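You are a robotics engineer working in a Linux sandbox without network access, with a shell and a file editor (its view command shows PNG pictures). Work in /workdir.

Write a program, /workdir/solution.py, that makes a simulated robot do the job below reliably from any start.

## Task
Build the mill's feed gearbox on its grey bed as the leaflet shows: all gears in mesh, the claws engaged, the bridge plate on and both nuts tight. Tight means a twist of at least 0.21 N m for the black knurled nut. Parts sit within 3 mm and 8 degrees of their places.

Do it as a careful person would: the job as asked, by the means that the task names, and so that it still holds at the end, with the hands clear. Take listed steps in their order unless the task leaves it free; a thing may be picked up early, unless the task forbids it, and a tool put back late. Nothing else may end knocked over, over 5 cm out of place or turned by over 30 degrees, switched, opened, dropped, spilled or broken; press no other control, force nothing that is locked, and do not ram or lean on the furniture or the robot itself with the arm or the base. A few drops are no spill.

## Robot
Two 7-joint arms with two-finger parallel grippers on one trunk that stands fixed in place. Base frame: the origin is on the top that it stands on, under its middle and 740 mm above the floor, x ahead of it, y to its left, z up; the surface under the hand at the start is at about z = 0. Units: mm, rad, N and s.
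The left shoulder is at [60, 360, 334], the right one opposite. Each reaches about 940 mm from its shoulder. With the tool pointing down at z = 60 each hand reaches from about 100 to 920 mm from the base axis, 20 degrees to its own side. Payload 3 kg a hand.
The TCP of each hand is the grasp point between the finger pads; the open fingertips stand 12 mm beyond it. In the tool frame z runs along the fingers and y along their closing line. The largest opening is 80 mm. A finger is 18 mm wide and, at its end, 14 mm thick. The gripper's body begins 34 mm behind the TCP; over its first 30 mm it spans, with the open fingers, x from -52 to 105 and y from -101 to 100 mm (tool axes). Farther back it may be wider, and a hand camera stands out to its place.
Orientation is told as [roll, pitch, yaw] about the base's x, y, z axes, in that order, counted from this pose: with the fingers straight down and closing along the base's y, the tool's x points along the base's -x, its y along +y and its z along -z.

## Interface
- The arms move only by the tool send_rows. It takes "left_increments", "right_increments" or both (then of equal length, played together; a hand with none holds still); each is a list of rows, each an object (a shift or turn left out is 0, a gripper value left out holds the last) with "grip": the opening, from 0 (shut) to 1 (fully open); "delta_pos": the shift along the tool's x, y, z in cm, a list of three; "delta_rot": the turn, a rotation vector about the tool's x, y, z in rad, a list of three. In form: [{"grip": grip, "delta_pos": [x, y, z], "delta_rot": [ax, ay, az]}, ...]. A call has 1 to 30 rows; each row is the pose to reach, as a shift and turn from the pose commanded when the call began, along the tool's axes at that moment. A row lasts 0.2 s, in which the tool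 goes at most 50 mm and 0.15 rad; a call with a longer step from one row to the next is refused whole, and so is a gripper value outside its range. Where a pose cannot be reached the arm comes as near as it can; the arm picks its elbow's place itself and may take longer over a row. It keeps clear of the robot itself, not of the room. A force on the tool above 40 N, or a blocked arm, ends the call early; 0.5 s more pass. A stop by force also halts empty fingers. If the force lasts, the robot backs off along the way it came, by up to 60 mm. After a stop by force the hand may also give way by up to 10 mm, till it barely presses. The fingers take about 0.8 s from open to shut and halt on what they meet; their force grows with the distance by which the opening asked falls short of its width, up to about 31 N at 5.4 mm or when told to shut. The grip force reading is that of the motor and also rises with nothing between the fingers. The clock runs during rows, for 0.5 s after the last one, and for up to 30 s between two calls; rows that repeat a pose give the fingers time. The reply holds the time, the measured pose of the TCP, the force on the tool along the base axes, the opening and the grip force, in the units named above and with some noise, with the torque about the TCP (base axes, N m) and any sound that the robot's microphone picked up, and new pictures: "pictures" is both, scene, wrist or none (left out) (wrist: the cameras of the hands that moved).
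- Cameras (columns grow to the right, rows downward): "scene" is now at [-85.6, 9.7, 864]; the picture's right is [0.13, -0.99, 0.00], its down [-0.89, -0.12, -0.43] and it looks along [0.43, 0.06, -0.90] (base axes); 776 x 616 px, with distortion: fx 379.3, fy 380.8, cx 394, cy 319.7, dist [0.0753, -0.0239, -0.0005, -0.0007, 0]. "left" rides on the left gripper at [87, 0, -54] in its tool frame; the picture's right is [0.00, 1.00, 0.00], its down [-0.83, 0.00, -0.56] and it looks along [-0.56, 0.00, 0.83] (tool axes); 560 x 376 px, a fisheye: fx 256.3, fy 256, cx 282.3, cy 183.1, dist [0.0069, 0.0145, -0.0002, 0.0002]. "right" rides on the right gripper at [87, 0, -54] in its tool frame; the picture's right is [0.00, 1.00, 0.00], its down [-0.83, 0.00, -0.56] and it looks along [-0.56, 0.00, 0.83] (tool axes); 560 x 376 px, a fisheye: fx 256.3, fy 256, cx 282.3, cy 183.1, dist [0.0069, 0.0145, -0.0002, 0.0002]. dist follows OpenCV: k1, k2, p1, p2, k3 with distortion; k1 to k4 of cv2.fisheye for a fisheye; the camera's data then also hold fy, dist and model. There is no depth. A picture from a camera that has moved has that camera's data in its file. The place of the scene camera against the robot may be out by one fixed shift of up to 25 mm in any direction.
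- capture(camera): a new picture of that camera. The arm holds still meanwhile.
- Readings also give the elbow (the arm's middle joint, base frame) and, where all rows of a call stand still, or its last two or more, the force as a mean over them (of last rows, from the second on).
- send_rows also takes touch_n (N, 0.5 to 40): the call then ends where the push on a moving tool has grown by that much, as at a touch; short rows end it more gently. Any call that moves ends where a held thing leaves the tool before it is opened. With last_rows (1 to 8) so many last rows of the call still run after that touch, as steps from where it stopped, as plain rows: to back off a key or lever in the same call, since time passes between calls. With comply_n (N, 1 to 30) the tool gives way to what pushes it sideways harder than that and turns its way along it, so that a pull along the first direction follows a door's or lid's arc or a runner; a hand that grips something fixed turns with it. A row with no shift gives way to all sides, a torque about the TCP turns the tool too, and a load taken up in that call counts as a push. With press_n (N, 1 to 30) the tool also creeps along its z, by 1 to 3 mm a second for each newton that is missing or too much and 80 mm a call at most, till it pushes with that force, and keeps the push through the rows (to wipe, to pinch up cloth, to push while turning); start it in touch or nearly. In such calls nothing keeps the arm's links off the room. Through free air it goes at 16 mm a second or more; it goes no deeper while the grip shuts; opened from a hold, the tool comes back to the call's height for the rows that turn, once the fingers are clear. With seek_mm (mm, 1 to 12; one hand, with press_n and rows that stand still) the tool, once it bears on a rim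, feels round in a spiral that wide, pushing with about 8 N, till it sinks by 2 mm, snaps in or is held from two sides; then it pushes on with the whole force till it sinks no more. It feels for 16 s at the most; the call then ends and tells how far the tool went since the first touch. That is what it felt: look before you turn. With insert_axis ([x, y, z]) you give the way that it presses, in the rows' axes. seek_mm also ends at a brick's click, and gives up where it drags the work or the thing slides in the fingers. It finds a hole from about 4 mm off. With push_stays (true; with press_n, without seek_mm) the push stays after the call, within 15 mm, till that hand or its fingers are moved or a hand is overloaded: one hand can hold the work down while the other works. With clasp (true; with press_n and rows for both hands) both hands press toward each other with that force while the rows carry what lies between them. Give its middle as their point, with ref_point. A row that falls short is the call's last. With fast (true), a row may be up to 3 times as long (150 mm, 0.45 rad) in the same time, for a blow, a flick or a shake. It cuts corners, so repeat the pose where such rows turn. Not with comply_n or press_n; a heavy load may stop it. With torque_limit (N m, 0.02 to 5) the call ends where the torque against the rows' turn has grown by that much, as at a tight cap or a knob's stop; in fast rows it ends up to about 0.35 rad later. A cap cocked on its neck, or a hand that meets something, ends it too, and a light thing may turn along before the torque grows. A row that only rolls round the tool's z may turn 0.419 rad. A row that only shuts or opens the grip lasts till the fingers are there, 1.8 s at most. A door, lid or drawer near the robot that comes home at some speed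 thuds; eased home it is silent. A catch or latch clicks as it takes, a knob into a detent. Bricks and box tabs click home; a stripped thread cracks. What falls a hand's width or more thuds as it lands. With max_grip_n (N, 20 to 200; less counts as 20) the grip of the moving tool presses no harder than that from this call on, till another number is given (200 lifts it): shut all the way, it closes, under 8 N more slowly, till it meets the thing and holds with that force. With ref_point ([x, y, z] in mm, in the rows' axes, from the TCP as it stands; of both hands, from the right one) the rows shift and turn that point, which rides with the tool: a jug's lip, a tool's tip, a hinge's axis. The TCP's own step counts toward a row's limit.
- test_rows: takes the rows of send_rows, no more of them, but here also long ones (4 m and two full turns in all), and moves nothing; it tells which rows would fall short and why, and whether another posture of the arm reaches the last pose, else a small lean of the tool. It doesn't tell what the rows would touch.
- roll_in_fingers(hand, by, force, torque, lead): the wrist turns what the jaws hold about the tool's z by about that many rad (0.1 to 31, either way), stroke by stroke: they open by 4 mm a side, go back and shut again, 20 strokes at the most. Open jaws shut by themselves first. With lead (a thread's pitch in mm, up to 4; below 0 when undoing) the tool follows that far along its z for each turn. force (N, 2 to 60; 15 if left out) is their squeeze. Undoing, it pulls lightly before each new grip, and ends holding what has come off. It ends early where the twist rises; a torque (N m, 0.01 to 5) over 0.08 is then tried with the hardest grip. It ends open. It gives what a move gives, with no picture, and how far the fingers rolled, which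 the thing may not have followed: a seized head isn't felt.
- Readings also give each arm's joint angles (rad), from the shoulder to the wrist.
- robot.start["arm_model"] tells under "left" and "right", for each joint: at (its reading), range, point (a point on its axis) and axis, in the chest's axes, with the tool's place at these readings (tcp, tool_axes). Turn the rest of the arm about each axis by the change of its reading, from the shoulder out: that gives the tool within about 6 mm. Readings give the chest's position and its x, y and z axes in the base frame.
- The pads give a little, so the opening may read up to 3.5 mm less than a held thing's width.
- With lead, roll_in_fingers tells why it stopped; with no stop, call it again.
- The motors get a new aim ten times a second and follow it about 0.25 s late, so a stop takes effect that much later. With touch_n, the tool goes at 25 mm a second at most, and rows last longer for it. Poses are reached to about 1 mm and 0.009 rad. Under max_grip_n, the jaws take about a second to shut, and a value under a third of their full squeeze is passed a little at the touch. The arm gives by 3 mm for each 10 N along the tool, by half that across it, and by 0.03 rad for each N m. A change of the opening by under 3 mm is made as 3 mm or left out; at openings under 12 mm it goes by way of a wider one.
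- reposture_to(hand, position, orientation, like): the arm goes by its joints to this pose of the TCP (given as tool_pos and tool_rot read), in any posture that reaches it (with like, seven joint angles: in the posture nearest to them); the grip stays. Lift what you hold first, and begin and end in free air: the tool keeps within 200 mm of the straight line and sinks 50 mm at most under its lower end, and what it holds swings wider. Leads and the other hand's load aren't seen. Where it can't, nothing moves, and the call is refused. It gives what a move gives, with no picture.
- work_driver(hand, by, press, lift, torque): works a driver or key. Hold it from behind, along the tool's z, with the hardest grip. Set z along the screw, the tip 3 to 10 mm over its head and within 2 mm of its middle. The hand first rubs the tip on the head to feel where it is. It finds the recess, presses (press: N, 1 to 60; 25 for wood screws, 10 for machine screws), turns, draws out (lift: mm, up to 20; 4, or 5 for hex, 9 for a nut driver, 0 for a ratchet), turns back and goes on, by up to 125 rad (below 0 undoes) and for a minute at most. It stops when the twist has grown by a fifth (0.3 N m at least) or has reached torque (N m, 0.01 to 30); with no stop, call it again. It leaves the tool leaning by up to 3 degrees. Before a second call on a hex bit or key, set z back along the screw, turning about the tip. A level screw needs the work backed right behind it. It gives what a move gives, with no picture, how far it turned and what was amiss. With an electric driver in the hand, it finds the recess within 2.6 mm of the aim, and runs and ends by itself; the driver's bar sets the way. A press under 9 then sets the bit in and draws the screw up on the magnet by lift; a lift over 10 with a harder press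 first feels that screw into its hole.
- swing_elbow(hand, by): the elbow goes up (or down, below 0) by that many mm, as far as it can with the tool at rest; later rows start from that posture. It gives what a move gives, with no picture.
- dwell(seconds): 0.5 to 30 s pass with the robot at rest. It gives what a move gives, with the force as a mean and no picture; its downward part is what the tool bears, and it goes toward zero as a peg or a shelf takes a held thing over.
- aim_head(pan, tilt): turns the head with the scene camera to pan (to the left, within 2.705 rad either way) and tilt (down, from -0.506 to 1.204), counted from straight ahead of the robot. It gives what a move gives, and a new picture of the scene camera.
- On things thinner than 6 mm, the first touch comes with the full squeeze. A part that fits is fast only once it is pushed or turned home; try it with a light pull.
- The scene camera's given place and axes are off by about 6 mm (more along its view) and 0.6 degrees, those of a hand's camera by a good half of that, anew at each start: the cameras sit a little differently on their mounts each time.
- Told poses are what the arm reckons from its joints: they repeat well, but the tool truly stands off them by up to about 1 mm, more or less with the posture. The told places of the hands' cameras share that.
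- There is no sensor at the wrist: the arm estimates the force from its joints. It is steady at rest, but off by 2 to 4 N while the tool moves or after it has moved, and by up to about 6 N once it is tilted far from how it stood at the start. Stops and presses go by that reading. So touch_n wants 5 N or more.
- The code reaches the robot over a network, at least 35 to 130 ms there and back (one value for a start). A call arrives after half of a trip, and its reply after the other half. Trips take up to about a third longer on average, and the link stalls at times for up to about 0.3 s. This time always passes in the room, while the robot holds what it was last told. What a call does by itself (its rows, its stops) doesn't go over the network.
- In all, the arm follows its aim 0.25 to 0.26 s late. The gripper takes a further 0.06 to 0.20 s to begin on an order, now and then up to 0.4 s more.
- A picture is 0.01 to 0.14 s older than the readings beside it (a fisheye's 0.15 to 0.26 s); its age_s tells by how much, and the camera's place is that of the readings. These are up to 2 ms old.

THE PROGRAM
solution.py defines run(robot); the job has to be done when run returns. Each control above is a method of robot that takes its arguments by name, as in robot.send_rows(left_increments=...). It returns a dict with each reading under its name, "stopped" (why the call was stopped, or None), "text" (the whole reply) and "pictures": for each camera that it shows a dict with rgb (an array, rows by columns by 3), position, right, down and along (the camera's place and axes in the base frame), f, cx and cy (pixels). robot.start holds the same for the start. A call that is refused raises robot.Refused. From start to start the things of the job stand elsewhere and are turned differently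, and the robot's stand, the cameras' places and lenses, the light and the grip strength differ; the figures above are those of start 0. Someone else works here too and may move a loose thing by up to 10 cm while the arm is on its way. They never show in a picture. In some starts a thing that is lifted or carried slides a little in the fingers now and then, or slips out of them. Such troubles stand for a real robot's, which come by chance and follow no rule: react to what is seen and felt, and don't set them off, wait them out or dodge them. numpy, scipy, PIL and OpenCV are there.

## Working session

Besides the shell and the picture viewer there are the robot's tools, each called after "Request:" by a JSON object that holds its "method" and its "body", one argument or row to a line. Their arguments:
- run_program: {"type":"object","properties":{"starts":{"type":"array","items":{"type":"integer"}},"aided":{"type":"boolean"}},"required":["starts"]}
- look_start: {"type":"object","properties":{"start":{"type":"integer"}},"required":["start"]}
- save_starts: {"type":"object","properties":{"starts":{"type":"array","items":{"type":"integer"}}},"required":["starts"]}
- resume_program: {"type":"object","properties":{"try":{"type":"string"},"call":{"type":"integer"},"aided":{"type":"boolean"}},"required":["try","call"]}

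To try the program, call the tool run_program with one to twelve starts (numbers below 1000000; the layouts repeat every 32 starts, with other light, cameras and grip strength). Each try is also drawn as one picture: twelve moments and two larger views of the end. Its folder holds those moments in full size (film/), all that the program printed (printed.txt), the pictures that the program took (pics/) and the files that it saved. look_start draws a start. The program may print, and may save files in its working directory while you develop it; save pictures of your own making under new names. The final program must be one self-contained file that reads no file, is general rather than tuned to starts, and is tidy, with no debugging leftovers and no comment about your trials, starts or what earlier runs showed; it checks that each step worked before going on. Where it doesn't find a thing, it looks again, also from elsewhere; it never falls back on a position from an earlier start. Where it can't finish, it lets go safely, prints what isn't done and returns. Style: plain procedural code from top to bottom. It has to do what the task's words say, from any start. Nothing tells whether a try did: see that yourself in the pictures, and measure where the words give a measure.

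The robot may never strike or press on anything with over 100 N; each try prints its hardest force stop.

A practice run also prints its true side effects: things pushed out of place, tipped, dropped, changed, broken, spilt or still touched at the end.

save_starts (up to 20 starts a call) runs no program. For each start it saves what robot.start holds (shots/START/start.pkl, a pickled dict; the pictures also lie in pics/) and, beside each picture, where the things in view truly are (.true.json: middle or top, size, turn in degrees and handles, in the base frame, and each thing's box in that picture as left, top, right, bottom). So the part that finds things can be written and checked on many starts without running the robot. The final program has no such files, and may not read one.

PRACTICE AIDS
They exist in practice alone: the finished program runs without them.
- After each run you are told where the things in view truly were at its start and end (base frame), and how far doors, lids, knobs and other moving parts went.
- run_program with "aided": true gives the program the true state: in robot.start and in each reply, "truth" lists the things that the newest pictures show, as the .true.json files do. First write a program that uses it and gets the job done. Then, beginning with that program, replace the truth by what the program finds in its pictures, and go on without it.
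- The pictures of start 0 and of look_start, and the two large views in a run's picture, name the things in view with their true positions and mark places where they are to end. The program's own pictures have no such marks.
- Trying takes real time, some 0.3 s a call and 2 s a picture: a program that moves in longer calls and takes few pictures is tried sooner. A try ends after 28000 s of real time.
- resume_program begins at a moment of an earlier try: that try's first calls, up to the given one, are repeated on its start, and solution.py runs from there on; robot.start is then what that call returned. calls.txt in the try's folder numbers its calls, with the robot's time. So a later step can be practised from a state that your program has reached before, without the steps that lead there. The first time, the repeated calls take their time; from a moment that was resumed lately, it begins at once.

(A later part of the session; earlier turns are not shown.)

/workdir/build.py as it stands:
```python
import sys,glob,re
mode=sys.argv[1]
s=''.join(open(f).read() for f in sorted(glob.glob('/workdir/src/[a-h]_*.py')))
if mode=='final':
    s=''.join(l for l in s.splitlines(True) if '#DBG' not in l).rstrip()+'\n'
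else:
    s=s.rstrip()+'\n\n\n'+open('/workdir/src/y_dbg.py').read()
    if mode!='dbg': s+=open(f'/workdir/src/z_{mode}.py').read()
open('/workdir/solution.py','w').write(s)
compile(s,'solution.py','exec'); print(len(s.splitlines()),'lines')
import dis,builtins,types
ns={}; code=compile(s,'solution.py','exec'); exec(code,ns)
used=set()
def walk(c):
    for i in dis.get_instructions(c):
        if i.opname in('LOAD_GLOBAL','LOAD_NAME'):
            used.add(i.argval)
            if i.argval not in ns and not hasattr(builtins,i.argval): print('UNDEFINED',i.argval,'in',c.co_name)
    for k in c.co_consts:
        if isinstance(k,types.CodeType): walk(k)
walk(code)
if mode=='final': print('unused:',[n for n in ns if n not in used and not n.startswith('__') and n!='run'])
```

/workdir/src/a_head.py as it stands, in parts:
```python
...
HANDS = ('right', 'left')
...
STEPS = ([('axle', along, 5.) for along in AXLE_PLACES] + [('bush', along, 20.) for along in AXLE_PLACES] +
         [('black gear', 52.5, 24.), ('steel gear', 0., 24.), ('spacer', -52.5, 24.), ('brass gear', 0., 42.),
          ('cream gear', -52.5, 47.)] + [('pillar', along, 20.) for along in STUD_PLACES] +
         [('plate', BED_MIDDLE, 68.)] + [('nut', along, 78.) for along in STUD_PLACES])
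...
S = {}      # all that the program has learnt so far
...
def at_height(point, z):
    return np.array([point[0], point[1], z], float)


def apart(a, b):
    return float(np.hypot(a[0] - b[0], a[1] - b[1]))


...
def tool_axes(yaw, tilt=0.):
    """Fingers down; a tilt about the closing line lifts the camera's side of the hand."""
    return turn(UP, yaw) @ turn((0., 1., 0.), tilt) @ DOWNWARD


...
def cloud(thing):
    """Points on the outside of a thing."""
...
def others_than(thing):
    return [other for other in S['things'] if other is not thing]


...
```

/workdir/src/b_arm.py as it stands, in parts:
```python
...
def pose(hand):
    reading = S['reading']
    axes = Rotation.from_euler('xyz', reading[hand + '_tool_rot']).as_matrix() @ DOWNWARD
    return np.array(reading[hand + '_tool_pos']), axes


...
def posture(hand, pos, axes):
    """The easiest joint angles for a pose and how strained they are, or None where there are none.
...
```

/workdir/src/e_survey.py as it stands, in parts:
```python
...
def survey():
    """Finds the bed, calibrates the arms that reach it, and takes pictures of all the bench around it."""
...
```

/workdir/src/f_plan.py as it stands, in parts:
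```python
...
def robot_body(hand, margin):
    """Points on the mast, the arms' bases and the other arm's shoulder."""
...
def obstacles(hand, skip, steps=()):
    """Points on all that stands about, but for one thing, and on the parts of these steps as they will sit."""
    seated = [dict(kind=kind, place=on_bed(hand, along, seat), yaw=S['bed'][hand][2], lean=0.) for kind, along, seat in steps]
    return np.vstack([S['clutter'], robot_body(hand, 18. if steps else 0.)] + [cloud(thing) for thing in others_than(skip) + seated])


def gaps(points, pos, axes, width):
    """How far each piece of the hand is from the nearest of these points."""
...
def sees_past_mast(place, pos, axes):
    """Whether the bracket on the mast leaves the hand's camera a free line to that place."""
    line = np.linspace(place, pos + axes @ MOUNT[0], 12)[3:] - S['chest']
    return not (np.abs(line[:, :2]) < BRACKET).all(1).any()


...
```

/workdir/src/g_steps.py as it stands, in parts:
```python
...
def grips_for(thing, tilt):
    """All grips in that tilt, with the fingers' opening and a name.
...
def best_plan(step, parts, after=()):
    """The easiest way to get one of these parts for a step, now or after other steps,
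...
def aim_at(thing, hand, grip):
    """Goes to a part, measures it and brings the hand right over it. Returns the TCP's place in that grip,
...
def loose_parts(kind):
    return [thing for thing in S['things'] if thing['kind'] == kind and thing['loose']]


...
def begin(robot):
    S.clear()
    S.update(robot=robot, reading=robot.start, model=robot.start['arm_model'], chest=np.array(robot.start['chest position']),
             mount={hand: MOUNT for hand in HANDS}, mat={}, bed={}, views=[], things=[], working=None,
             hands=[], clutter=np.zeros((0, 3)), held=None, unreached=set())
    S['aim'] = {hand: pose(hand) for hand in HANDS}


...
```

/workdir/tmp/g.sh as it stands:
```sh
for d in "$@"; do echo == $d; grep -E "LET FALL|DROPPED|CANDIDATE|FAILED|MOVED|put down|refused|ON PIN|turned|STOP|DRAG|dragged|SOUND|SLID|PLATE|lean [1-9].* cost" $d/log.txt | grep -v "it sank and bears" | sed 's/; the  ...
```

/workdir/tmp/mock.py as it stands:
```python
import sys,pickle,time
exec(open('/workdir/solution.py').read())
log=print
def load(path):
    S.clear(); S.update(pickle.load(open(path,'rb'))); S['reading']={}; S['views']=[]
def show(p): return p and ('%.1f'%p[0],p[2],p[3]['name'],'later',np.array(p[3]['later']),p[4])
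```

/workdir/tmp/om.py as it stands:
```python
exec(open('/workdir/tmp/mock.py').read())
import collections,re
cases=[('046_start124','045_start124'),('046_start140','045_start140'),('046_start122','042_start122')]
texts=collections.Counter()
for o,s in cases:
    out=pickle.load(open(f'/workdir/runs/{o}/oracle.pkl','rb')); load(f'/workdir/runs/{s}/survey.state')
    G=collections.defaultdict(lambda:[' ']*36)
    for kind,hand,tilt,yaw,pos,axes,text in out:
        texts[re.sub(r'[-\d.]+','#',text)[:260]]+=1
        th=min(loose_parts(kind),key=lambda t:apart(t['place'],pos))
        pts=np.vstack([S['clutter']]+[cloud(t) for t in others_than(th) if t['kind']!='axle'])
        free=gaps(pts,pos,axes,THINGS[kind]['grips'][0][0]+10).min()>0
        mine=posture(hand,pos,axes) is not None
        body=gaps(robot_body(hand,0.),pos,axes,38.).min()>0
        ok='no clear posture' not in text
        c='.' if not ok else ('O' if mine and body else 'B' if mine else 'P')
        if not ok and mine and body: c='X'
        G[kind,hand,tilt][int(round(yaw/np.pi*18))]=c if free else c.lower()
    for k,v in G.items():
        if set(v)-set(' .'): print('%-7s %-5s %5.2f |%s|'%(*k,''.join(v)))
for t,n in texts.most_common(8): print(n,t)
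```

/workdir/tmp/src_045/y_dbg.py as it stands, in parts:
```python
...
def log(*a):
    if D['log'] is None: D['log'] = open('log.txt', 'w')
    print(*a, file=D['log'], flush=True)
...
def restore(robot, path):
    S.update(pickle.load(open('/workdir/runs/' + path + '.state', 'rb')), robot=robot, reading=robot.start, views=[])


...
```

View /workdir/tmp/m.png

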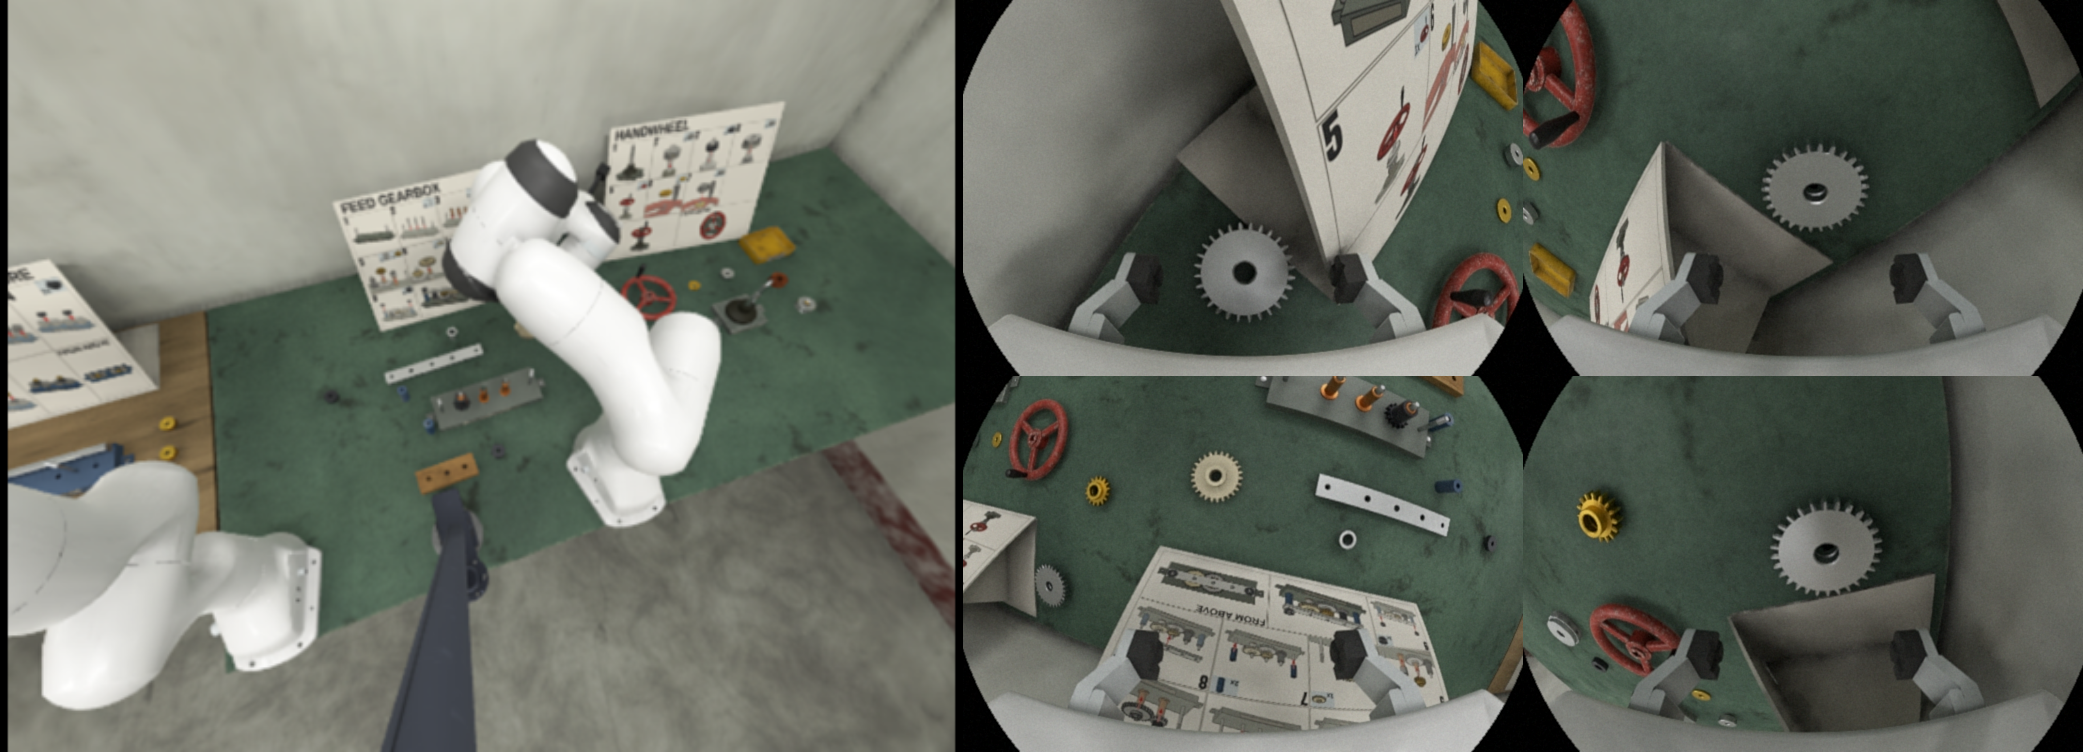

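```bash
cd /workdir && cat > tmp/a3.py <<'E'
exec(open('/workdir/tmp/mock.py').read())
load('/workdir/runs/049_start141/survey.state')
grid,h=S['height']
np.set_printoptions(linewidth=250)
js=[j for j in range(grid.shape[1]) if -720<grid[0,j,1]<-330][::2]
print('    ',' '.join('%4d'%grid[0,j,1] for j in js))
for i in range(grid.shape[0]-1,34,-2): print('%4d'%grid[i,0,0],' '.join('%4d'%h[i,j] for j in js))
pos=np.array([ 637.1, -561.1,  103.4]); axes=tool_axes(-4.096185307179587+0*np.pi,.9)
from scipy.spatial.transform import Rotation
axes=np.array([[ 0.36, -0.82,  0.46],[-0.5 , -0.58, -0.64],[ 0.79,  0.  , -0.62]])
for z in (165,103,21): print(z,gaps(S['clutter'],at_height(pos,z),axes,80.))
import glob
d=pickle.load(open('/workdir/runs/049_start141/v052_search_steel.pkl','rb'))
for t in d['truth']:
    if 'leaflet' in t['name']: print(t)
for f in sorted(glob.glob('/workdir/runs/049_start141/v0*.pkl')):
    d=pickle.load(open(f,'rb'))
    for t in d['truth'] or []:
        if 'handwheel leaflet' in t['name']: print(f[-20:],t['centre'],t['yaw'])
E
python3 tmp/a3.py
```

```text
     -718 -702 -686 -670 -654 -638 -622 -606 -590 -574 -558 -542 -526 -510 -494 -478 -462 -446 -430 -414 -398 -382 -366 -350 -334
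 736  259  259  259  259  259  167  167   85   85   85   73   73   73   62   73   73   73   62   73   73  154  259  179  259  259
 720  259  259  259  259  259  144  144   62   62   62   50   50   50   38   50   50   50   38   50   50  131  235  156  259  259
 704  259  259  259  259  259  121  121   38   38   38   27   27   27   15   27   27   27   15   27   27  108  212  132  259  259
 688  247  247  247  247  247   98   98   15   15   15    0    0    0    0    0    0    0    0    0    0   85  189  109  247  247
 672  224  224  224  224  224  224  224    0    0    0    0    0    0    0    0    0    0    0    0    0   62  166   86  224  224
 656  201  201  201  201  201  201  201    0    0    0    0    0    0    0    0    0    0    0    0    0   38  143  189  201  201
 640  177  177  177  177  177  177  177    0    0    0    0    0    0    0    0    0    0    0    0    0   15  119  166  177  177
 624  154  154  154  154  154  154  154    0    0    0    0    0    0    0    0    0    0    0    0    0    0   96  143  154  154
 608  131  131  131  131  131  131  131    0    0    0    0    0    0    0    0    0    0    0    0    0    0   73  119  131  131
 592  108  108  108  108  108  108  108    0    0    0    0    0    0    0    0    0    0    0    0    0    0   50   96  108  108
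 576   85   85   85   85   85   85   85    0    0    0    0    0    0    0    0    0    0    0    0    0    0   27   73   85   85
 560   62   62   62   62   62   62   62    0    0    0    0    0    0    0    0    0    0    0    0    0    0    0   50   62   62
 544   38   38   38   38   38   38   38    0    0    0    0    0    0    0    0    0    0    0    0    0    0    0   27   38   38
 528   15   15   15   15   15   15   15    0    0    0    0    0    0    0    0    0    0    0    0    0    0    0    0   15   15
 512    0    0    0    0    0    0    0    0    0    0    0    0    0    0    0    0    0    0    0    0    0    0    0    0    0
165 [44.83 34.51 18.96 52.51 73.83 55.51 80.72]
103 [ 7.42 19.59 15.01 47.28 51.59 27.01 53.29]
21 [ 6.56 11.54  5.38 25.19 48.37 15.77 22.39]
```

```bash
cd /workdir && grep -E "later|DRAG|on top|pressed|dragged|refused|no posture right \[1[67]" runs/049_start122/log.txt | cut -c1-190 | uniq | head -30; cat > tmp/t28.py <<'E'
exec(open('/workdir/tmp/mock.py').read())
import glob
load('/workdir/runs/049_start124/survey.state'); S['held']=None; S['unreached']=set()
th=min(loose_parts('bush'),key=lambda t:apart(t['place'],(70,250)))
hand='left'
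for tilt in (1.,1.1):
  for grip in grips_for(th,tilt):
    print(tilt,grip['name'],grip['foot'])
    for yaw in np.radians([255,260,265,270,275,280,285,290]):
        axes=tool_axes(yaw,grip['tilt']); pos=th['place']-axes@grip['foot']
        g=[(t['kind'],gaps(cloud(t),pos,axes,grip['opening'])) for t in others_than(th) if apart(t['place'],pos)<300]+[('body',gaps(robot_body(hand,0),pos,axes,grip['opening']))]
        g.sort(key=lambda e:e[1].min())
        print('   ',round(np.degrees(yaw)),pos.round(),bool(posture(hand,pos,axes)),bool(posture(hand,at_height(pos,165),axes)),gaps(obstacles(hand,th),at_height(pos,165),axes,80.).round(),sees_past_mast(th['place'],pos,axes),[(k,int(v.argmin()),round(float(v.min()),1)) for k,v in g[:3]])
last=None
for f in sorted(glob.glob('/workdir/runs/049_start122/v0*.pkl')):
    d=pickle.load(open(f,'rb'))
    L=[(t['name'],t['centre']) for t in d['truth'] or [] if 'leaflet' in t['name']]
    if L and L!=last: print(f[-20:],L); last=L
E
python3 tmp/t28.py;  python3 tmp/om.py 2>&1 | grep -iE "bush"
```

```text
later nut [166.   312.83   0.  ] None
DRAG nut [166.   312.83   0.  ] right ('drag', 0.0, -0.45, np.float64(-10.8)) cost 25.8 t 148.9
   no posture right [169.96 305.98  31.72] -4.19
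   no posture right [169.61 305.79  31.72] -4.24
   no posture right [169.25 305.62  31.72] -4.29
later nut [166.   312.83   0.  ] None
DRAG nut [166.   312.83   0.  ] right ('drag', 0.0, -0.55, np.float64(-10.8)) cost 11.5 t 298.2
   no posture right [175.39 312.36  31.93] -3.19
   no posture right [175.4  312.83  31.93] -3.14
   no posture right [175.39 313.3   31.93] -3.09
   no posture right [175.35 313.77  31.93] -3.04
   no posture right [175.28 314.35  31.93] -2.98
   no posture right [175.35 311.9   31.93] -3.24
   no posture right [175.19 314.81  31.93] -2.93
   no posture right [175.08 315.27  31.93] -2.88
   no posture right [168.88 303.89  31.93] -4.40
later nut [166.   312.83   0.  ] None
1.0 (1.0, 0.0, 0.0, 30.0, -34) [-34.24   0.    28.21]
    255 [ 71. 244.  44.] True True [ 38.  36.  44.  57.  67.  41. -43.] True [('body', 6, -43.1), ('axle', 2, -17.3), ('axle', 2, 5.0)]
    260 [ 71. 244.  44.] True True [ 39.  39.  46.  59.  60.  44. -25.] True [('body', 6, -24.5), ('axle', 2, -17.0), ('axle', 2, 4.4)]
    265 [ 72. 244.  44.] True True [49. 47. 49. 61. 56. 46. -8.] True [('body', 6, -17.6), ('axle', 2, -13.3), ('axle', 2, 11.5)]
    270 [ 72. 244.  44.] True True [50. 48. 50. 61. 59. 47.  9.] True [('axle', 2, -9.8), ('body', 6, -6.7), ('axle', 2, 15.7)]
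    275 [ 72. 244.  44.] True True [50. 48. 50. 62. 62. 48. 28.] True [('axle', 2, -6.7), ('body', 6, 7.3), ('stand', 4, 14.1)]
    280 [ 73. 244.  44.] True True [50. 48. 50. 61. 65. 47. 48.] True [('axle', 2, -4.0), ('axle', 6, 3.9), ('stand', 4, 7.3)]
    285 [ 73. 244.  44.] True True [49. 47. 49. 61. 67. 46. 80.] True [('axle', 6, -4.9), ('axle', 3, -4.5), ('stand', 4, 7.9)]
    290 [ 74. 245.  44.] True True [40. 40. 47. 60. 69. 45. 79.] True [('axle', 6, -11.7), ('axle', 6, -9.6), ('axle', 6, 6.6)]
1.1 (1.1, 0.0, 0.0, 30.0, -36) [-35.74   0.    25.61]
    255 [ 70. 243.  43.] True True [ 44.  42.  49.  61.  67.  51. -53.] True [('body', 6, -54.0), ('axle', 2, -17.3), ('axle', 2, 5.0)]
    260 [ 71. 243.  43.] True True [ 54.  52.  50.  64.  60.  54. -34.] True [('body', 6, -48.4), ('axle', 2, -23.3), ('axle', 2, 2.4)]
    265 [ 71. 243.  43.] True True [ 56.  54.  53.  66.  54.  56. -14.] True [('body', 6, -38.6), ('axle', 2, -20.0), ('axle', 2, 8.4)]
    270 [ 72. 243.  43.] True True [56. 54. 54. 67. 56. 57.  6.] True [('body', 6, -22.7), ('axle', 2, -14.3), ('axle', 2, 12.2)]
    275 [ 73. 243.  43.] True True [57. 55. 55. 68. 58. 58. 27.] True [('axle', 2, -11.7), ('body', 6, -4.3), ('axle', 6, 7.5)]
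    280 [ 73. 243.  43.] True True [56. 54. 54. 68. 61. 58. 48.] True [('axle', 2, -7.5), ('axle', 6, -4.5), ('stand', 4, 7.3)]
    285 [ 74. 243.  43.] True True [56. 54. 53. 67. 63. 57. 76.] True [('axle', 6, -14.3), ('axle', 3, -7.4), ('axle', 6, -0.7)]
    290 [ 74. 243.  43.] True True [55. 53. 51. 65. 64. 55. 75.] True [('axle', 6, -23.3), ('axle', 6, -10.8), ('axle', 6, -9.5)]
_start122/v008_v.pkl [('handwheel leaflet', [631.0, -530.0, 133.0])]
_start122/v017_v.pkl [('gearbox leaflet', [631.0, 150.0, 133.0])]
22/v043_low_bush.pkl [('gearbox leaflet', [622.0, 298.0, 133.0])]
/v048_high_space.pkl [('gearbox leaflet', [622.0, 298.0, 133.0]), ('handwheel leaflet', [631.0, -530.0, 133.0])]
2/v055_low_pilla.pkl [('gearbox leaflet', [622.0, 298.0, 133.0])]
2/v057_low_pilla.pkl [('gearbox leaflet', [622.0, 298.0, 133.0]), ('handwheel leaflet', [631.0, -530.0, 133.0])]
2/v059_low_plate.pkl [('gearbox leaflet', [622.0, 298.0, 133.0])]
bush    right -0.55 |    ..X......X..                    |
bush    right  0.90 |                     ..........XX.. |
bush    right  1.00 |                     .......P.XXX.. |
bush    right  1.10 |                    ..X..  .P..XXX..|
bush    right  1.25 |                    ..X..  .P..xxx..|
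bush    right  1.40 |                    ..X..  .Pp.xxx..|
bush    left   0.90 |                     ......XXX.XX.. |
bush    left   1.00 |                     ......BOXXXX.. |
bush    left   1.10 |                    ..X..  BOXXXXX..|
bush    left   1.25 |                    ..X..  BOxxxxx..|
bush    left   1.40 |                    ..X..  .Ooxxxx..|
```

```bash
cd /workdir && grep -vE "stock|mount|studs|^bed|try lean" runs/049_start124/log.txt | sed 's/; the commanded pose.*//' | cut -c1-210 | awk '/SAVE step5/{p=1} p' | grep -v "no posture right" | head -50; python3 - <<'E'
import pickle,glob
for r in sorted(glob.glob('/workdir/runs/0*_start122')):
    last=None
    for f in sorted(glob.glob(r+'/v0*.pkl')):
        d=pickle.load(open(f,'rb'))
        L=[t['centre'] for t in d['truth'] or [] if 'gearbox leaflet' in t['name']]
        if L and L!=last: print(f[14:],L,d['r']['t']); last=L
E
```

```text
SAVE step5 t 434.2
('bush', -52.5, 20.0) left (0.9, 0.0, 0.0, 30.0, -32) [ 72.   249.55   0.  ] lean 0.00 cost 14.3 True t 434.2
   no posture left [ 72.38 245.76  44.51] -1.47
   no posture left [ 72.19 245.75  44.51] -1.52
   no posture left [ 72.61 245.79  44.51] -1.41
   no posture left [ 72.8  245.83  44.51] -1.36
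   no posture left [ 72.   245.74  44.51] -1.57
   no posture left [ 72.98 245.87  44.51] -1.31
   no posture left [ 73.17 245.92  44.51] -1.26
   no posture left [ 73.35 245.99  44.51] -1.21
   no posture left [ 71.81 245.75  44.51] -1.62
   no posture left [ 73.56 246.08  44.51] -1.15
   no posture left [ 73.74 246.16  44.51] -1.10
   no posture left [ 73.9  246.25  44.51] -1.05
   no posture left [ 74.55 246.72  44.51] -0.84
   no posture left [ 74.69 246.86  44.51] -0.79
   no posture left [ 74.82 246.99  44.51] -0.74
   no posture left [ 74.95 247.14  44.51] -0.69
('bush', -52.5, 20.0) left (1.0, 0.0, 0.0, 30.0, -34) [ 72.   249.55   0.  ] lean 0.00 cost 27.5 True t 434.2
   test_rows left [ 72.84 244.38  44.06] row 2 (row 2: the arm would meet the robot's body; short by 110.0 mm and 0.0 rad; no clear posture reaches the
   no posture left [ 73.61 244.56  44.06] -1.26
   no posture left [ 73.85 244.65  44.06] -1.21
   no posture left [ 74.39 244.89  44.06] -1.10
   no posture left [ 74.15 244.77  44.06] -1.15
   no posture left [ 74.62 245.01  44.06] -1.05
   no posture left [ 74.84 245.15  44.06] -1.00
   no posture left [ 75.06 245.3   44.06] -0.95
   no posture left [ 75.31 245.49  44.06] -0.89
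   no posture left [ 75.51 245.66  44.06] -0.84
   no posture left [ 75.7  245.85  44.06] -0.79
   no posture left [ 75.88 246.03  44.06] -0.74
   no posture left [ 76.05 246.23  44.06] -0.69
   no posture left [ 76.25 246.49  44.06] -0.62
   no posture left [ 76.4  246.71  44.06] -0.57
   no posture left [ 68.3  245.85  44.06] -2.36
('bush', -52.5, 20.0) left (1.1, 0.0, 0.0, 30.0, -36) [ 72.   249.55   0.  ] lean 0.00 cost 42.8 True t 441.1
   no posture left [ 73.07 243.02  43.46] -1.41
   no posture left [ 73.39 243.08  43.46] -1.36
   no posture left [ 74.72 243.52  43.46] -1.15
   no posture left [ 74.34 243.36  43.46] -1.21
   no posture left [ 75.02 243.66  43.46] -1.10
   no posture left [ 74.03 243.25  43.46] -1.26
   no posture left [ 73.71 243.16  43.46] -1.31
   no posture left [ 75.31 243.82  43.46] -1.05
   no posture left [ 75.59 243.99  43.46] -1.00
   no posture left [ 75.86 244.18  43.46] -0.95
   no posture left [ 76.19 244.43  43.46] -0.89
   no posture left [ 76.9  245.11  43.46] -0.74
   no posture left [ 76.68 244.87  43.46] -0.79
   no posture left [ 76.44 244.64  43.46] -0.84
042_start122/v017_v.pkl [[631.0, 150.0, 133.0]] 80.2
049_start122/v017_v.pkl [[631.0, 150.0, 133.0]] 82.7
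049_start122/v043_low_bush.pkl [[622.0, 298.0, 133.0]] 400.3
```

```bash
cd /workdir && ls runs/049_start122/film; python3 - <<'E'
import cv2,glob,numpy as np
fs=sorted(glob.glob('/workdir/runs/049_start122/film/*.png'))[:9]
ims=[cv2.imread(f) for f in fs]
for im,f in zip(ims,fs): cv2.putText(im,f.split('/')[-1],(5,20),0,.6,(0,0,255),2)
cv2.imwrite('/workdir/tmp/m.png',np.vstack([np.hstack(ims[i:i+3]) for i in (0,3,6)]))
E
grep -E "SAVE|MOVED" runs/049_start122/log.txt | head -8
```

```text
00_0s.png
01_35s.png
02_68s.png
03_107s.png
04_149s.png
05_235s.png
06_366s.png
07_520s.png
08_682s.png
09_800s.png
10_934s.png
11_1088s.png
SAVE survey t 148.9
SAVE step1 t 220.2
SAVE step2 t 256.4
SAVE step3 t 298.2
SAVE step4 t 350.8
SAVE step5 t 386.2
SAVE step6 t 424.6
SAVE step7 t 464.5
```

View /workdir/tmp/m.png

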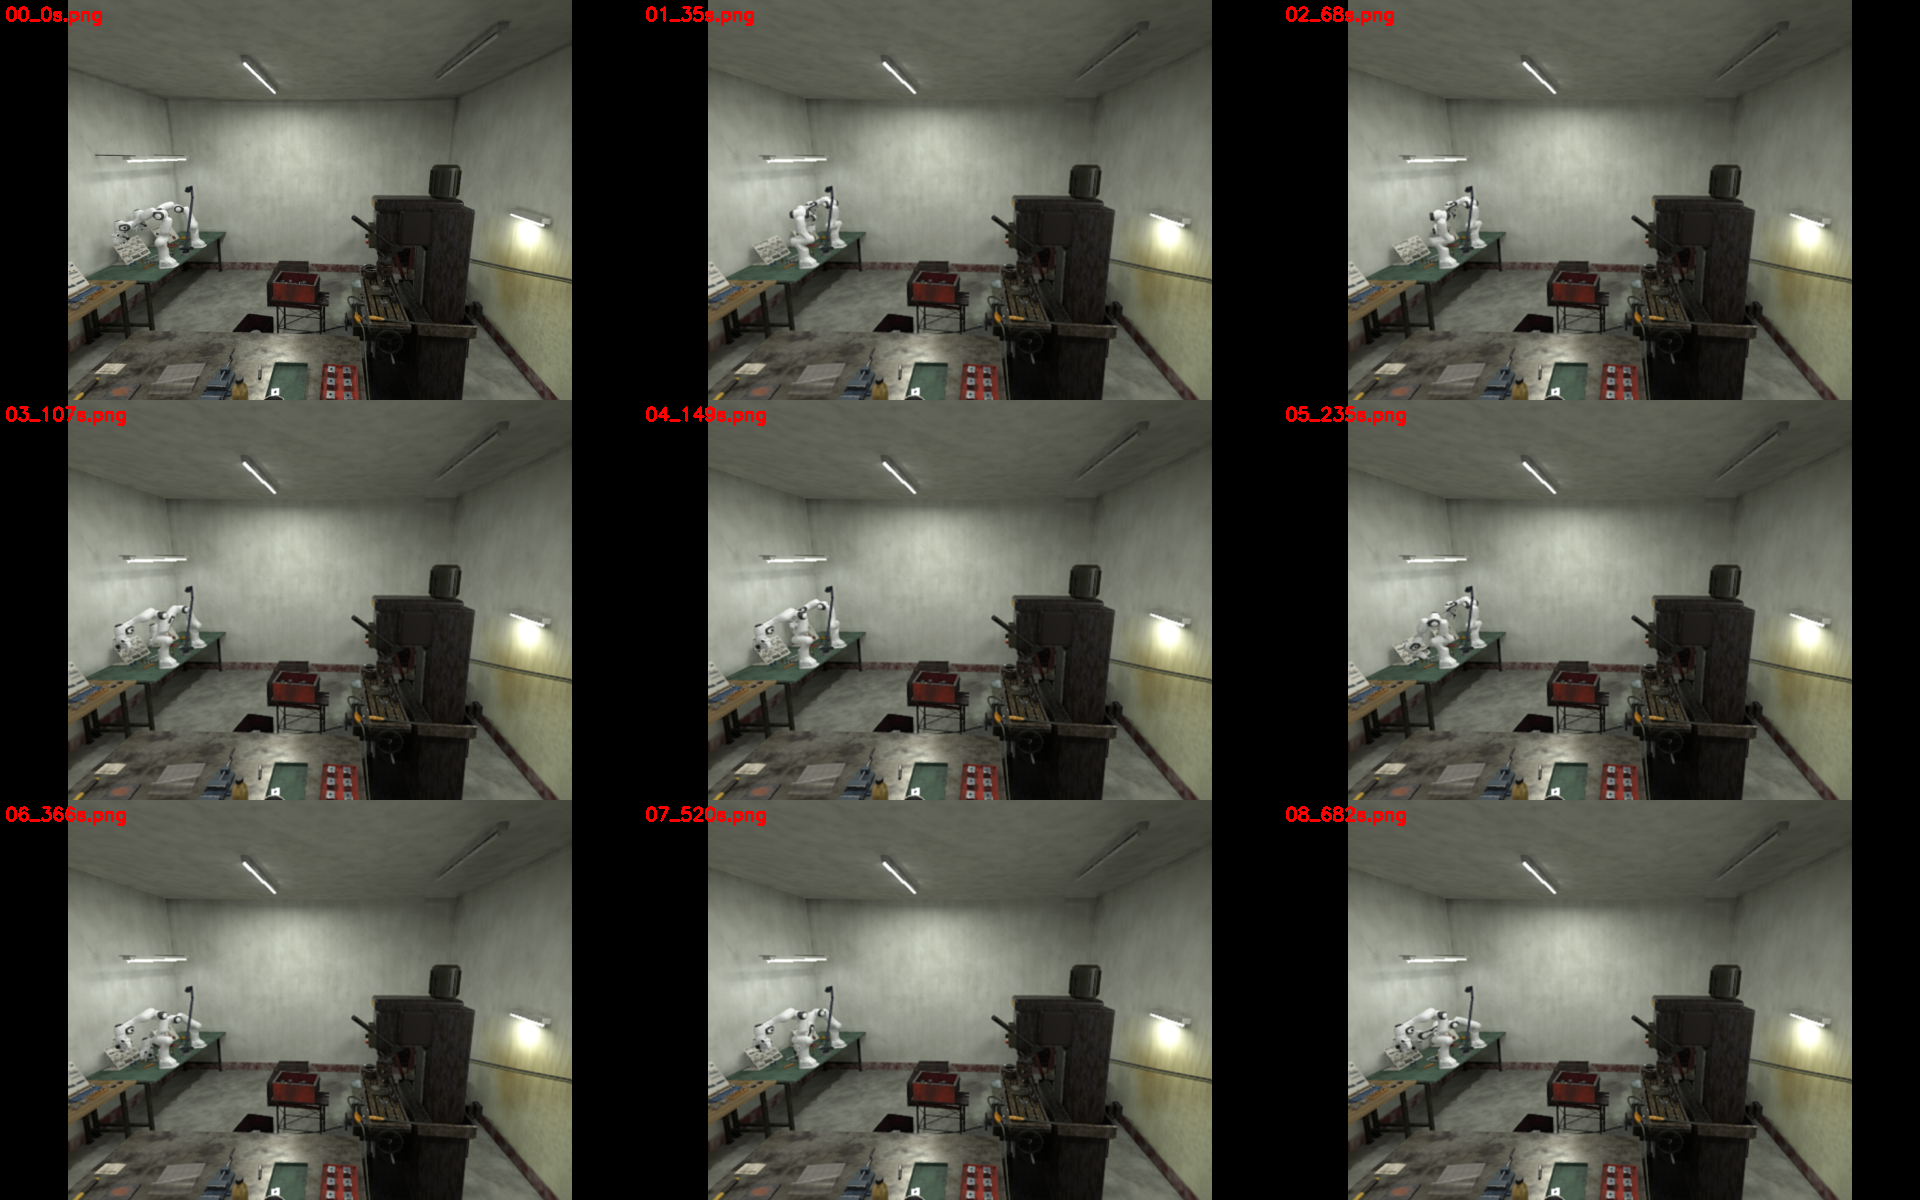

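```bash
cd /workdir && grep -vE "stock|mount|studs|^bed|try lean|no posture" runs/049_start122/log.txt | cut -c1-200 | head -42; python3 - <<'E'
import pickle,glob,cv2,numpy as np
ims=[]
for f in sorted(glob.glob('/workdir/runs/049_start122/v0*.pkl'))[26:44]:
    d=pickle.load(open(f,'rb'))
    print(f[27:],d['hand'],d['pose'][0].round(),d['r']['t'],[t['centre'] for t in d['truth'] or [] if 'gearbox leaflet' in t['name']])
fs=sorted(glob.glob('/workdir/runs/049_start122/film/*.png'))[3:9]
ims=[cv2.resize(cv2.imread(f)[170:300,70:230],None,fx=4,fy=4,interpolation=cv2.INTER_CUBIC) for f in fs]
cv2.imwrite('/workdir/tmp/m.png',np.vstack([np.hstack(ims[i:i+3]) for i in (0,3)]))
E
```

```text
SAVE survey t 148.9
later nut [166.   312.83   0.  ] None
DRAG nut [166.   312.83   0.  ] right ('drag', 0.0, -0.45, np.float64(-10.8)) cost 25.8 t 148.9
later nut [166.   312.83   0.  ] None
('axle', 52.5, 5.0) right (0.0, 0.0, 0.0, 24.0, 0) [240.   394.83   6.  ] lean 0.00 cost 4.7 True t 148.9
('axle', 52.5, 5.0) right (0.0, 0.0, 0.0, 24.0, 0) [231.24 355.81   6.  ] lean 0.00 cost 6.4 True t 148.9
('axle', 52.5, 5.0) right (0.2, 0.0, 0.0, 24.0, -13) [248.76 433.86   6.  ] lean 0.00 cost 8.8 True t 148.9
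('axle', 52.5, 5.0) left (0.7, 0.0, 0.0, 24.0, -42) [248.76 433.86   6.  ] lean 0.00 cost 20.8 True t 148.9
   fit axle [247.86 435.26   6.  ] moved [-0.9  1.4  0. ] 0.00 score 0.71 truth 0.9
   grip left width 9.4 [ 0.04 -0.46 -0.18]
   down [-0.35 -0.08  4.7 ]  [-0.4, -0.2, 5.6]
SAVE step1 t 220.2
('axle', 0.0, 5.0) left (0.8, 0.0, 0.0, 24.0, -46) [240.   394.83   6.  ] lean 0.00 cost 21.4 True t 220.2
   fit axle [238.4  397.53   6.  ] moved [-1.6  2.7  0. ] 0.00 score 0.84 truth 0.7
   grip left width 9.2 [ 0.45 -0.29  0.18]
   down [-0.15  0.18  4.8 ] stopped in row 15  [-2.1, -1.0, 1.6]
SAVE step2 t 256.4
('axle', -52.5, 5.0) right (-0.35, 0.0, 0.0, 24.0, 22) [231.24 355.81   6.  ] lean 0.00 cost 20.9 True t 256.4
   way not clear [ 520.4 -554.6  380.2] [355.08 355.91 194.85] [99. 99. 99. 99. 69. 50. 33. 25.  9. -1. -5. -8. -7. -3.  3. 10. 27. 23. 41. 60. 99. 99. 99. 99. 99.]
   fit axle [229.84 357.11   6.  ] moved [-1.4  1.3  0. ] 0.00 score 0.69 truth 0.9
   grip right width 9.4 [-0.64 -0.31 -0.56]
   down [ 0.22 -0.12  5.  ]  [-1.1, 0.2, 2.6]
SAVE step3 t 298.2
later nut [166.   312.83   0.  ] None
DRAG nut [166.   312.83   0.  ] right ('drag', 0.0, -0.55, np.float64(-10.8)) cost 11.5 t 298.2
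later nut [166.   312.83   0.  ] None
('bush', 52.5, 20.0) right (0.0, 0.0, 0.0, 30.0, 0) [110.   142.83   0.  ] lean 0.00 cost 3.3 True t 298.2
   fit bush [109.8  143.33   0.  ] moved [-0.2  0.5  0. ] 0.00 score 0.97 truth 1.0
   grip right width 15.3 [ 0.3   0.07 -0.1 ]
   down [ 0.11  0.08 19.9 ]  [0.3, 1.0, 3.4]
SAVE step4 t 350.8
('bush', 0.0, 20.0) right (0.0, 0.0, 0.0, 30.0, 0) [344.   266.83   0.  ] lean 0.00 cost 4.7 True t 350.8
   fit bush [343.   268.03   0.  ] moved [-1.   1.2  0. ] 0.00 score 0.97 truth 0.0
   grip right width 15.3 [-0.3  -0.13 -0.3 ]
   down [ 0.11  0.26 20.  ]  [-0.3, 0.1, 6.2]
SAVE step5 t 386.2
('bush', -52.5, 20.0) left (0.0, 0.0, 0.0, 30.0, 0) [414.   268.83   0.  ] lean 0.00 cost 2.8 True t 386.2
   fit bush [414.7  269.03   0.  ] moved [0.7 0.2 0. ] 0.00 score 0.96 truth 0.7
   grip left width 15.1 [0.   0.27 0.5 ]
   down [ 0.15  0.29 20.  ] stopped in row 9 ( [0.6, 0.3, 3.1]
SAVE step6 t 424.6
('black gear', 52.5, 24.0) left (0.2, 0.0, 0.0, 38.0, -8) [ 140.   -191.17    0.  ] lean 0.00 cost 8.6 True t 424.6
v026_v.pkl right [264. 214. 145.] 125.6 []
v027_v.pkl right [264. 144. 215.] 130.2 []
v028_v.pkl right [264. 144. 145.] 133.9 []
v029_v.pkl right [305. 121. 290.] 142.0 []
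v030_v.pkl right [506. -56. 290.] 144.8 []
v031_v.pkl right [ 587. -306.  290.] 148.9 []
v032_high_axle.pkl left [249. 434. 165.] 195.1 []
v033_low_axle.pkl left [249. 434. 127.] 197.3 []
v034_high_axle.pkl left [242. 396. 164.] 233.6 []
v035_low_axle.pkl left [241. 396. 127.] 236.0 []
v036_high_axle.pkl right [231. 356. 165.] 275.0 []
v037_low_axle.pkl right [231. 355. 127.] 277.8 []
v038_high_bush.pkl right [110. 142. 165.] 324.5 []
v039_low_bush.pkl right [110. 143.  92.] 327.1 []
v040_high_bush.pkl right [344. 267. 165.] 358.9 []
v041_low_bush.pkl right [344. 267.  92.] 361.8 []
v042_high_bush.pkl left [414. 268. 165.] 398.0 []
v043_low_bush.pkl left [413. 270.  92.] 400.3 [[622.0, 298.0, 133.0]]
```

View /workdir/tmp/m.png

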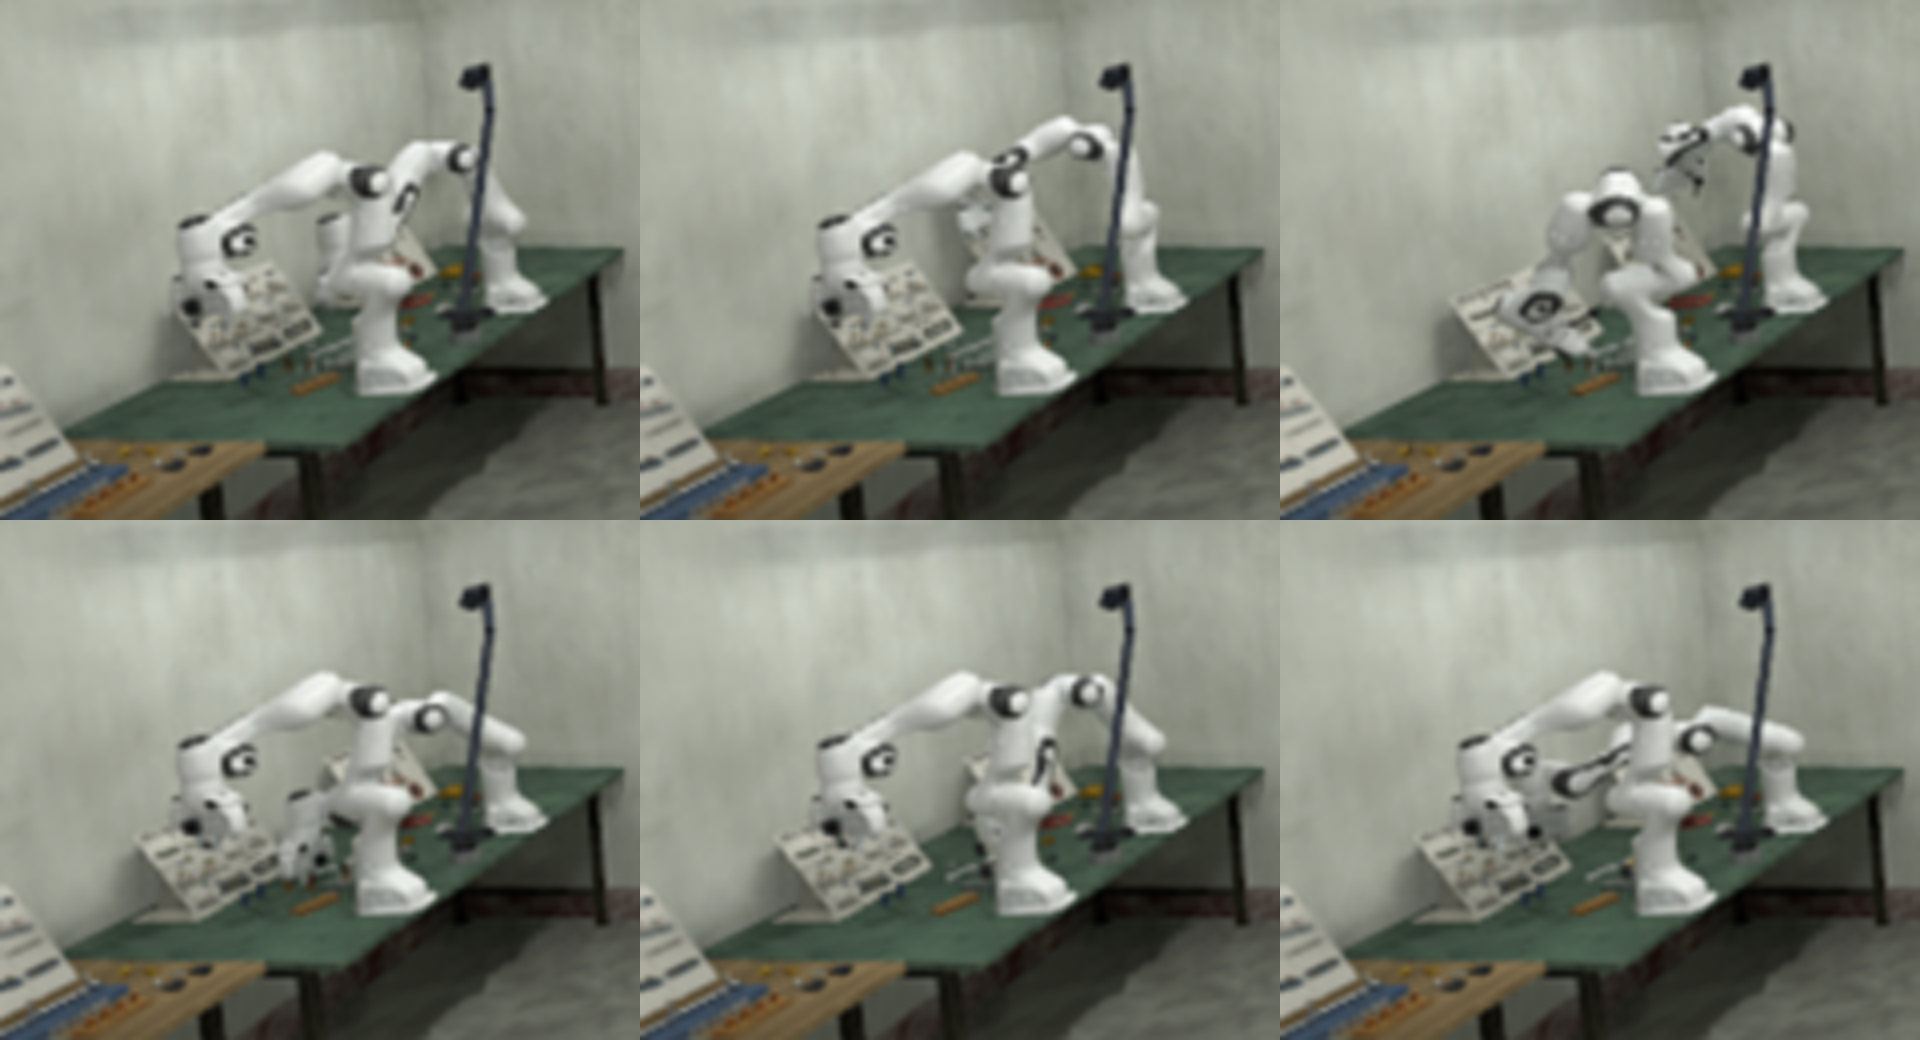

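```bash
cd /workdir && python3 - <<'E'
import pickle,glob,numpy as np
for r in sorted(glob.glob('/workdir/runs/04[0-9]_start*')):
    last={}
    for f in sorted(glob.glob(r+'/v*.pkl')):
        try: d=pickle.load(open(f,'rb'))
        except Exception: continue
        for t in d['truth'] or []:
            if 'leaflet' in t['name']:
                o=last.get(t['name'])
                if o and np.linalg.norm(np.subtract(o[0],t['centre']))>3: print(r[14:],t['name'],o,'->',t['centre'],d['r']['t'])
                last[t['name']]=(t['centre'],d['r']['t'])
E
awk '$2>250 && $2<300' runs/049_start122/calls.txt | grep -v test_rows | tr '\n' ';' | cut -c1-1500
```

```text
049_start122 gearbox leaflet ([631.0, 150.0, 133.0], 111.5) -> [622.0, 298.0, 133.0] 400.3
195 253.6 s send_rows;196 255.2 s send_rows;197 256.4 s send_rows;198 258.6 s send_rows;199 265.2 s reposture_to;201 266.8 s reposture_to;202 269.9 s reposture_to;204 272.0 s send_rows;205 274.0 s send_rows;206 275.0 s send_rows;207 276.7 s send_rows;208 277.8 s send_rows;209 278.7 s send_rows;210 279.5 s send_rows;211 282.1 s send_rows;212 283.9 s send_rows;213 285.1 s send_rows;215 286.7 s send_rows;216 289.1 s reposture_to;218 290.1 s send_rows;219 291.2 s send_rows;220 294.8 s send_rows;221 297.0 s send_rows;222 298.2 s send_rows;
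```

```bash
cd /workdir && cat > src/z_t9.py <<'E'


_call = call
def call(name, **arguments):
    before = {h: np.array(S['reading'][h + '_joint angles']) for h in HANDS}
    reply = _call(name, **arguments)
    if name in ('reposture_to', 'send_rows'):
        r = S['robot'].capture(camera='scene')
        h = arguments.get('hand') or ('left' if 'left_increments' in arguments else 'right')
        log(name, h, pose(h)[0], before[h], np.array(reply[h + '_joint angles']), reply['t'], [t['centre'] for t in r.get('truth') or [] if 'gearbox leaflet' in t['name']])
    return reply
def run(robot):
    begin(robot)
    aim = S['aim']
    restore(robot, '049_start122/step2')
    S['aim'] = aim
    plan = best_plan(STEPS[2], loose_parts('axle'))
    aim_at(*plan[1:4])
E
python3 build.py t9
```

```text
1872 lines
```

Request:
{"method": "resume_program", "body": {
  "try": "049_start122",
  "call": 197,
  "aided": true
}}

```text
start 122: the program ran to its end; ended at 280 s after 22 calls; force stops 0; side effects: none; picture: runs/050_start122/film.png
truly, at the start (base frame, mm): steel axle middle [247.0, 435.0, 44.0], turned -103.0 degrees; steel axle middle [238.0, 396.0, 44.0], turned -103.0 degrees; flanged bush middle [414.0, 269.0, 24.0], turned 75.0 degrees; steel axle middle [230.0, 357.0, 44.0], turned -103.0 degrees; flanged bush middle [343.0, 268.0, 24.0], turned -98.0 degrees; steel gear middle [281.0, -60.0, 12.0], turned -173.0 degrees; brass gear middle [289.0, -154.0, 12.0], turned 27.0 degrees; short spacer middle [476.0, 88.0, 12.0], turned -48.0 degrees; cream gear middle [391.0, -124.0, 9.0], turned -119.0 degrees; blue pillar middle [456.0, 396.0, 24.0], turned 180.0 degrees; blue pillar middle [459.0, 328.0, 24.0], turned 29.0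 degrees; bridge plate middle [387.0, 62.0, 5.0], turned -102.0 degrees; black knurled nut middle [165.0, 313.0, 9.0], turned -98.0 degrees; gearbox leaflet middle [631.0, 150.0, 133.0], turned -90.0 degrees; axle stand middle [238.0, 396.0, 10.0], turned -103.0 degrees
truly, at the end (base frame, mm): steel axle middle [267.0, 210.0, 43.0], turned 152.0 degrees; flanged bush middle [109.0, 144.0, 24.0], turned 128.0 degrees; steel axle middle [267.0, 158.0, 43.0], turned 153.0 degrees; flanged bush middle [414.0, 269.0, 24.0], turned 75.0 degrees; steel axle middle [230.0, 358.0, 44.0], turned -102.0 degrees; flanged bush middle [343.0, 268.0, 24.0], turned -98.0 degrees; steel gear middle [281.0, -60.0, 12.0], turned -173.0 degrees; short spacer middle [476.0, 88.0, 12.0], turned -48.0 degrees; cream gear middle [391.0, -124.0, 9.0], turned -119.0 degrees; blue pillar middle [456.0, 396.0, 24.0], turned 180.0 degrees; blue pillar middle [459.0, 328.0, 24.0], turned 29.0 degrees; bridge plate middle [387.0, 62.0, 5.0], turned -102.0 degrees; black knurled nut middle [165.0, 313.0, 9.0], turned -98.0 degrees; axle stand middle [238.0, 397.0, 10.0], turned -102.0 degrees; bridge clamp middle [237.0, 830.0, 10.0], turned -94.0 degrees; bridge clamp middle [237.0, 915.0, 10.0], turned -85.0 degrees
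```

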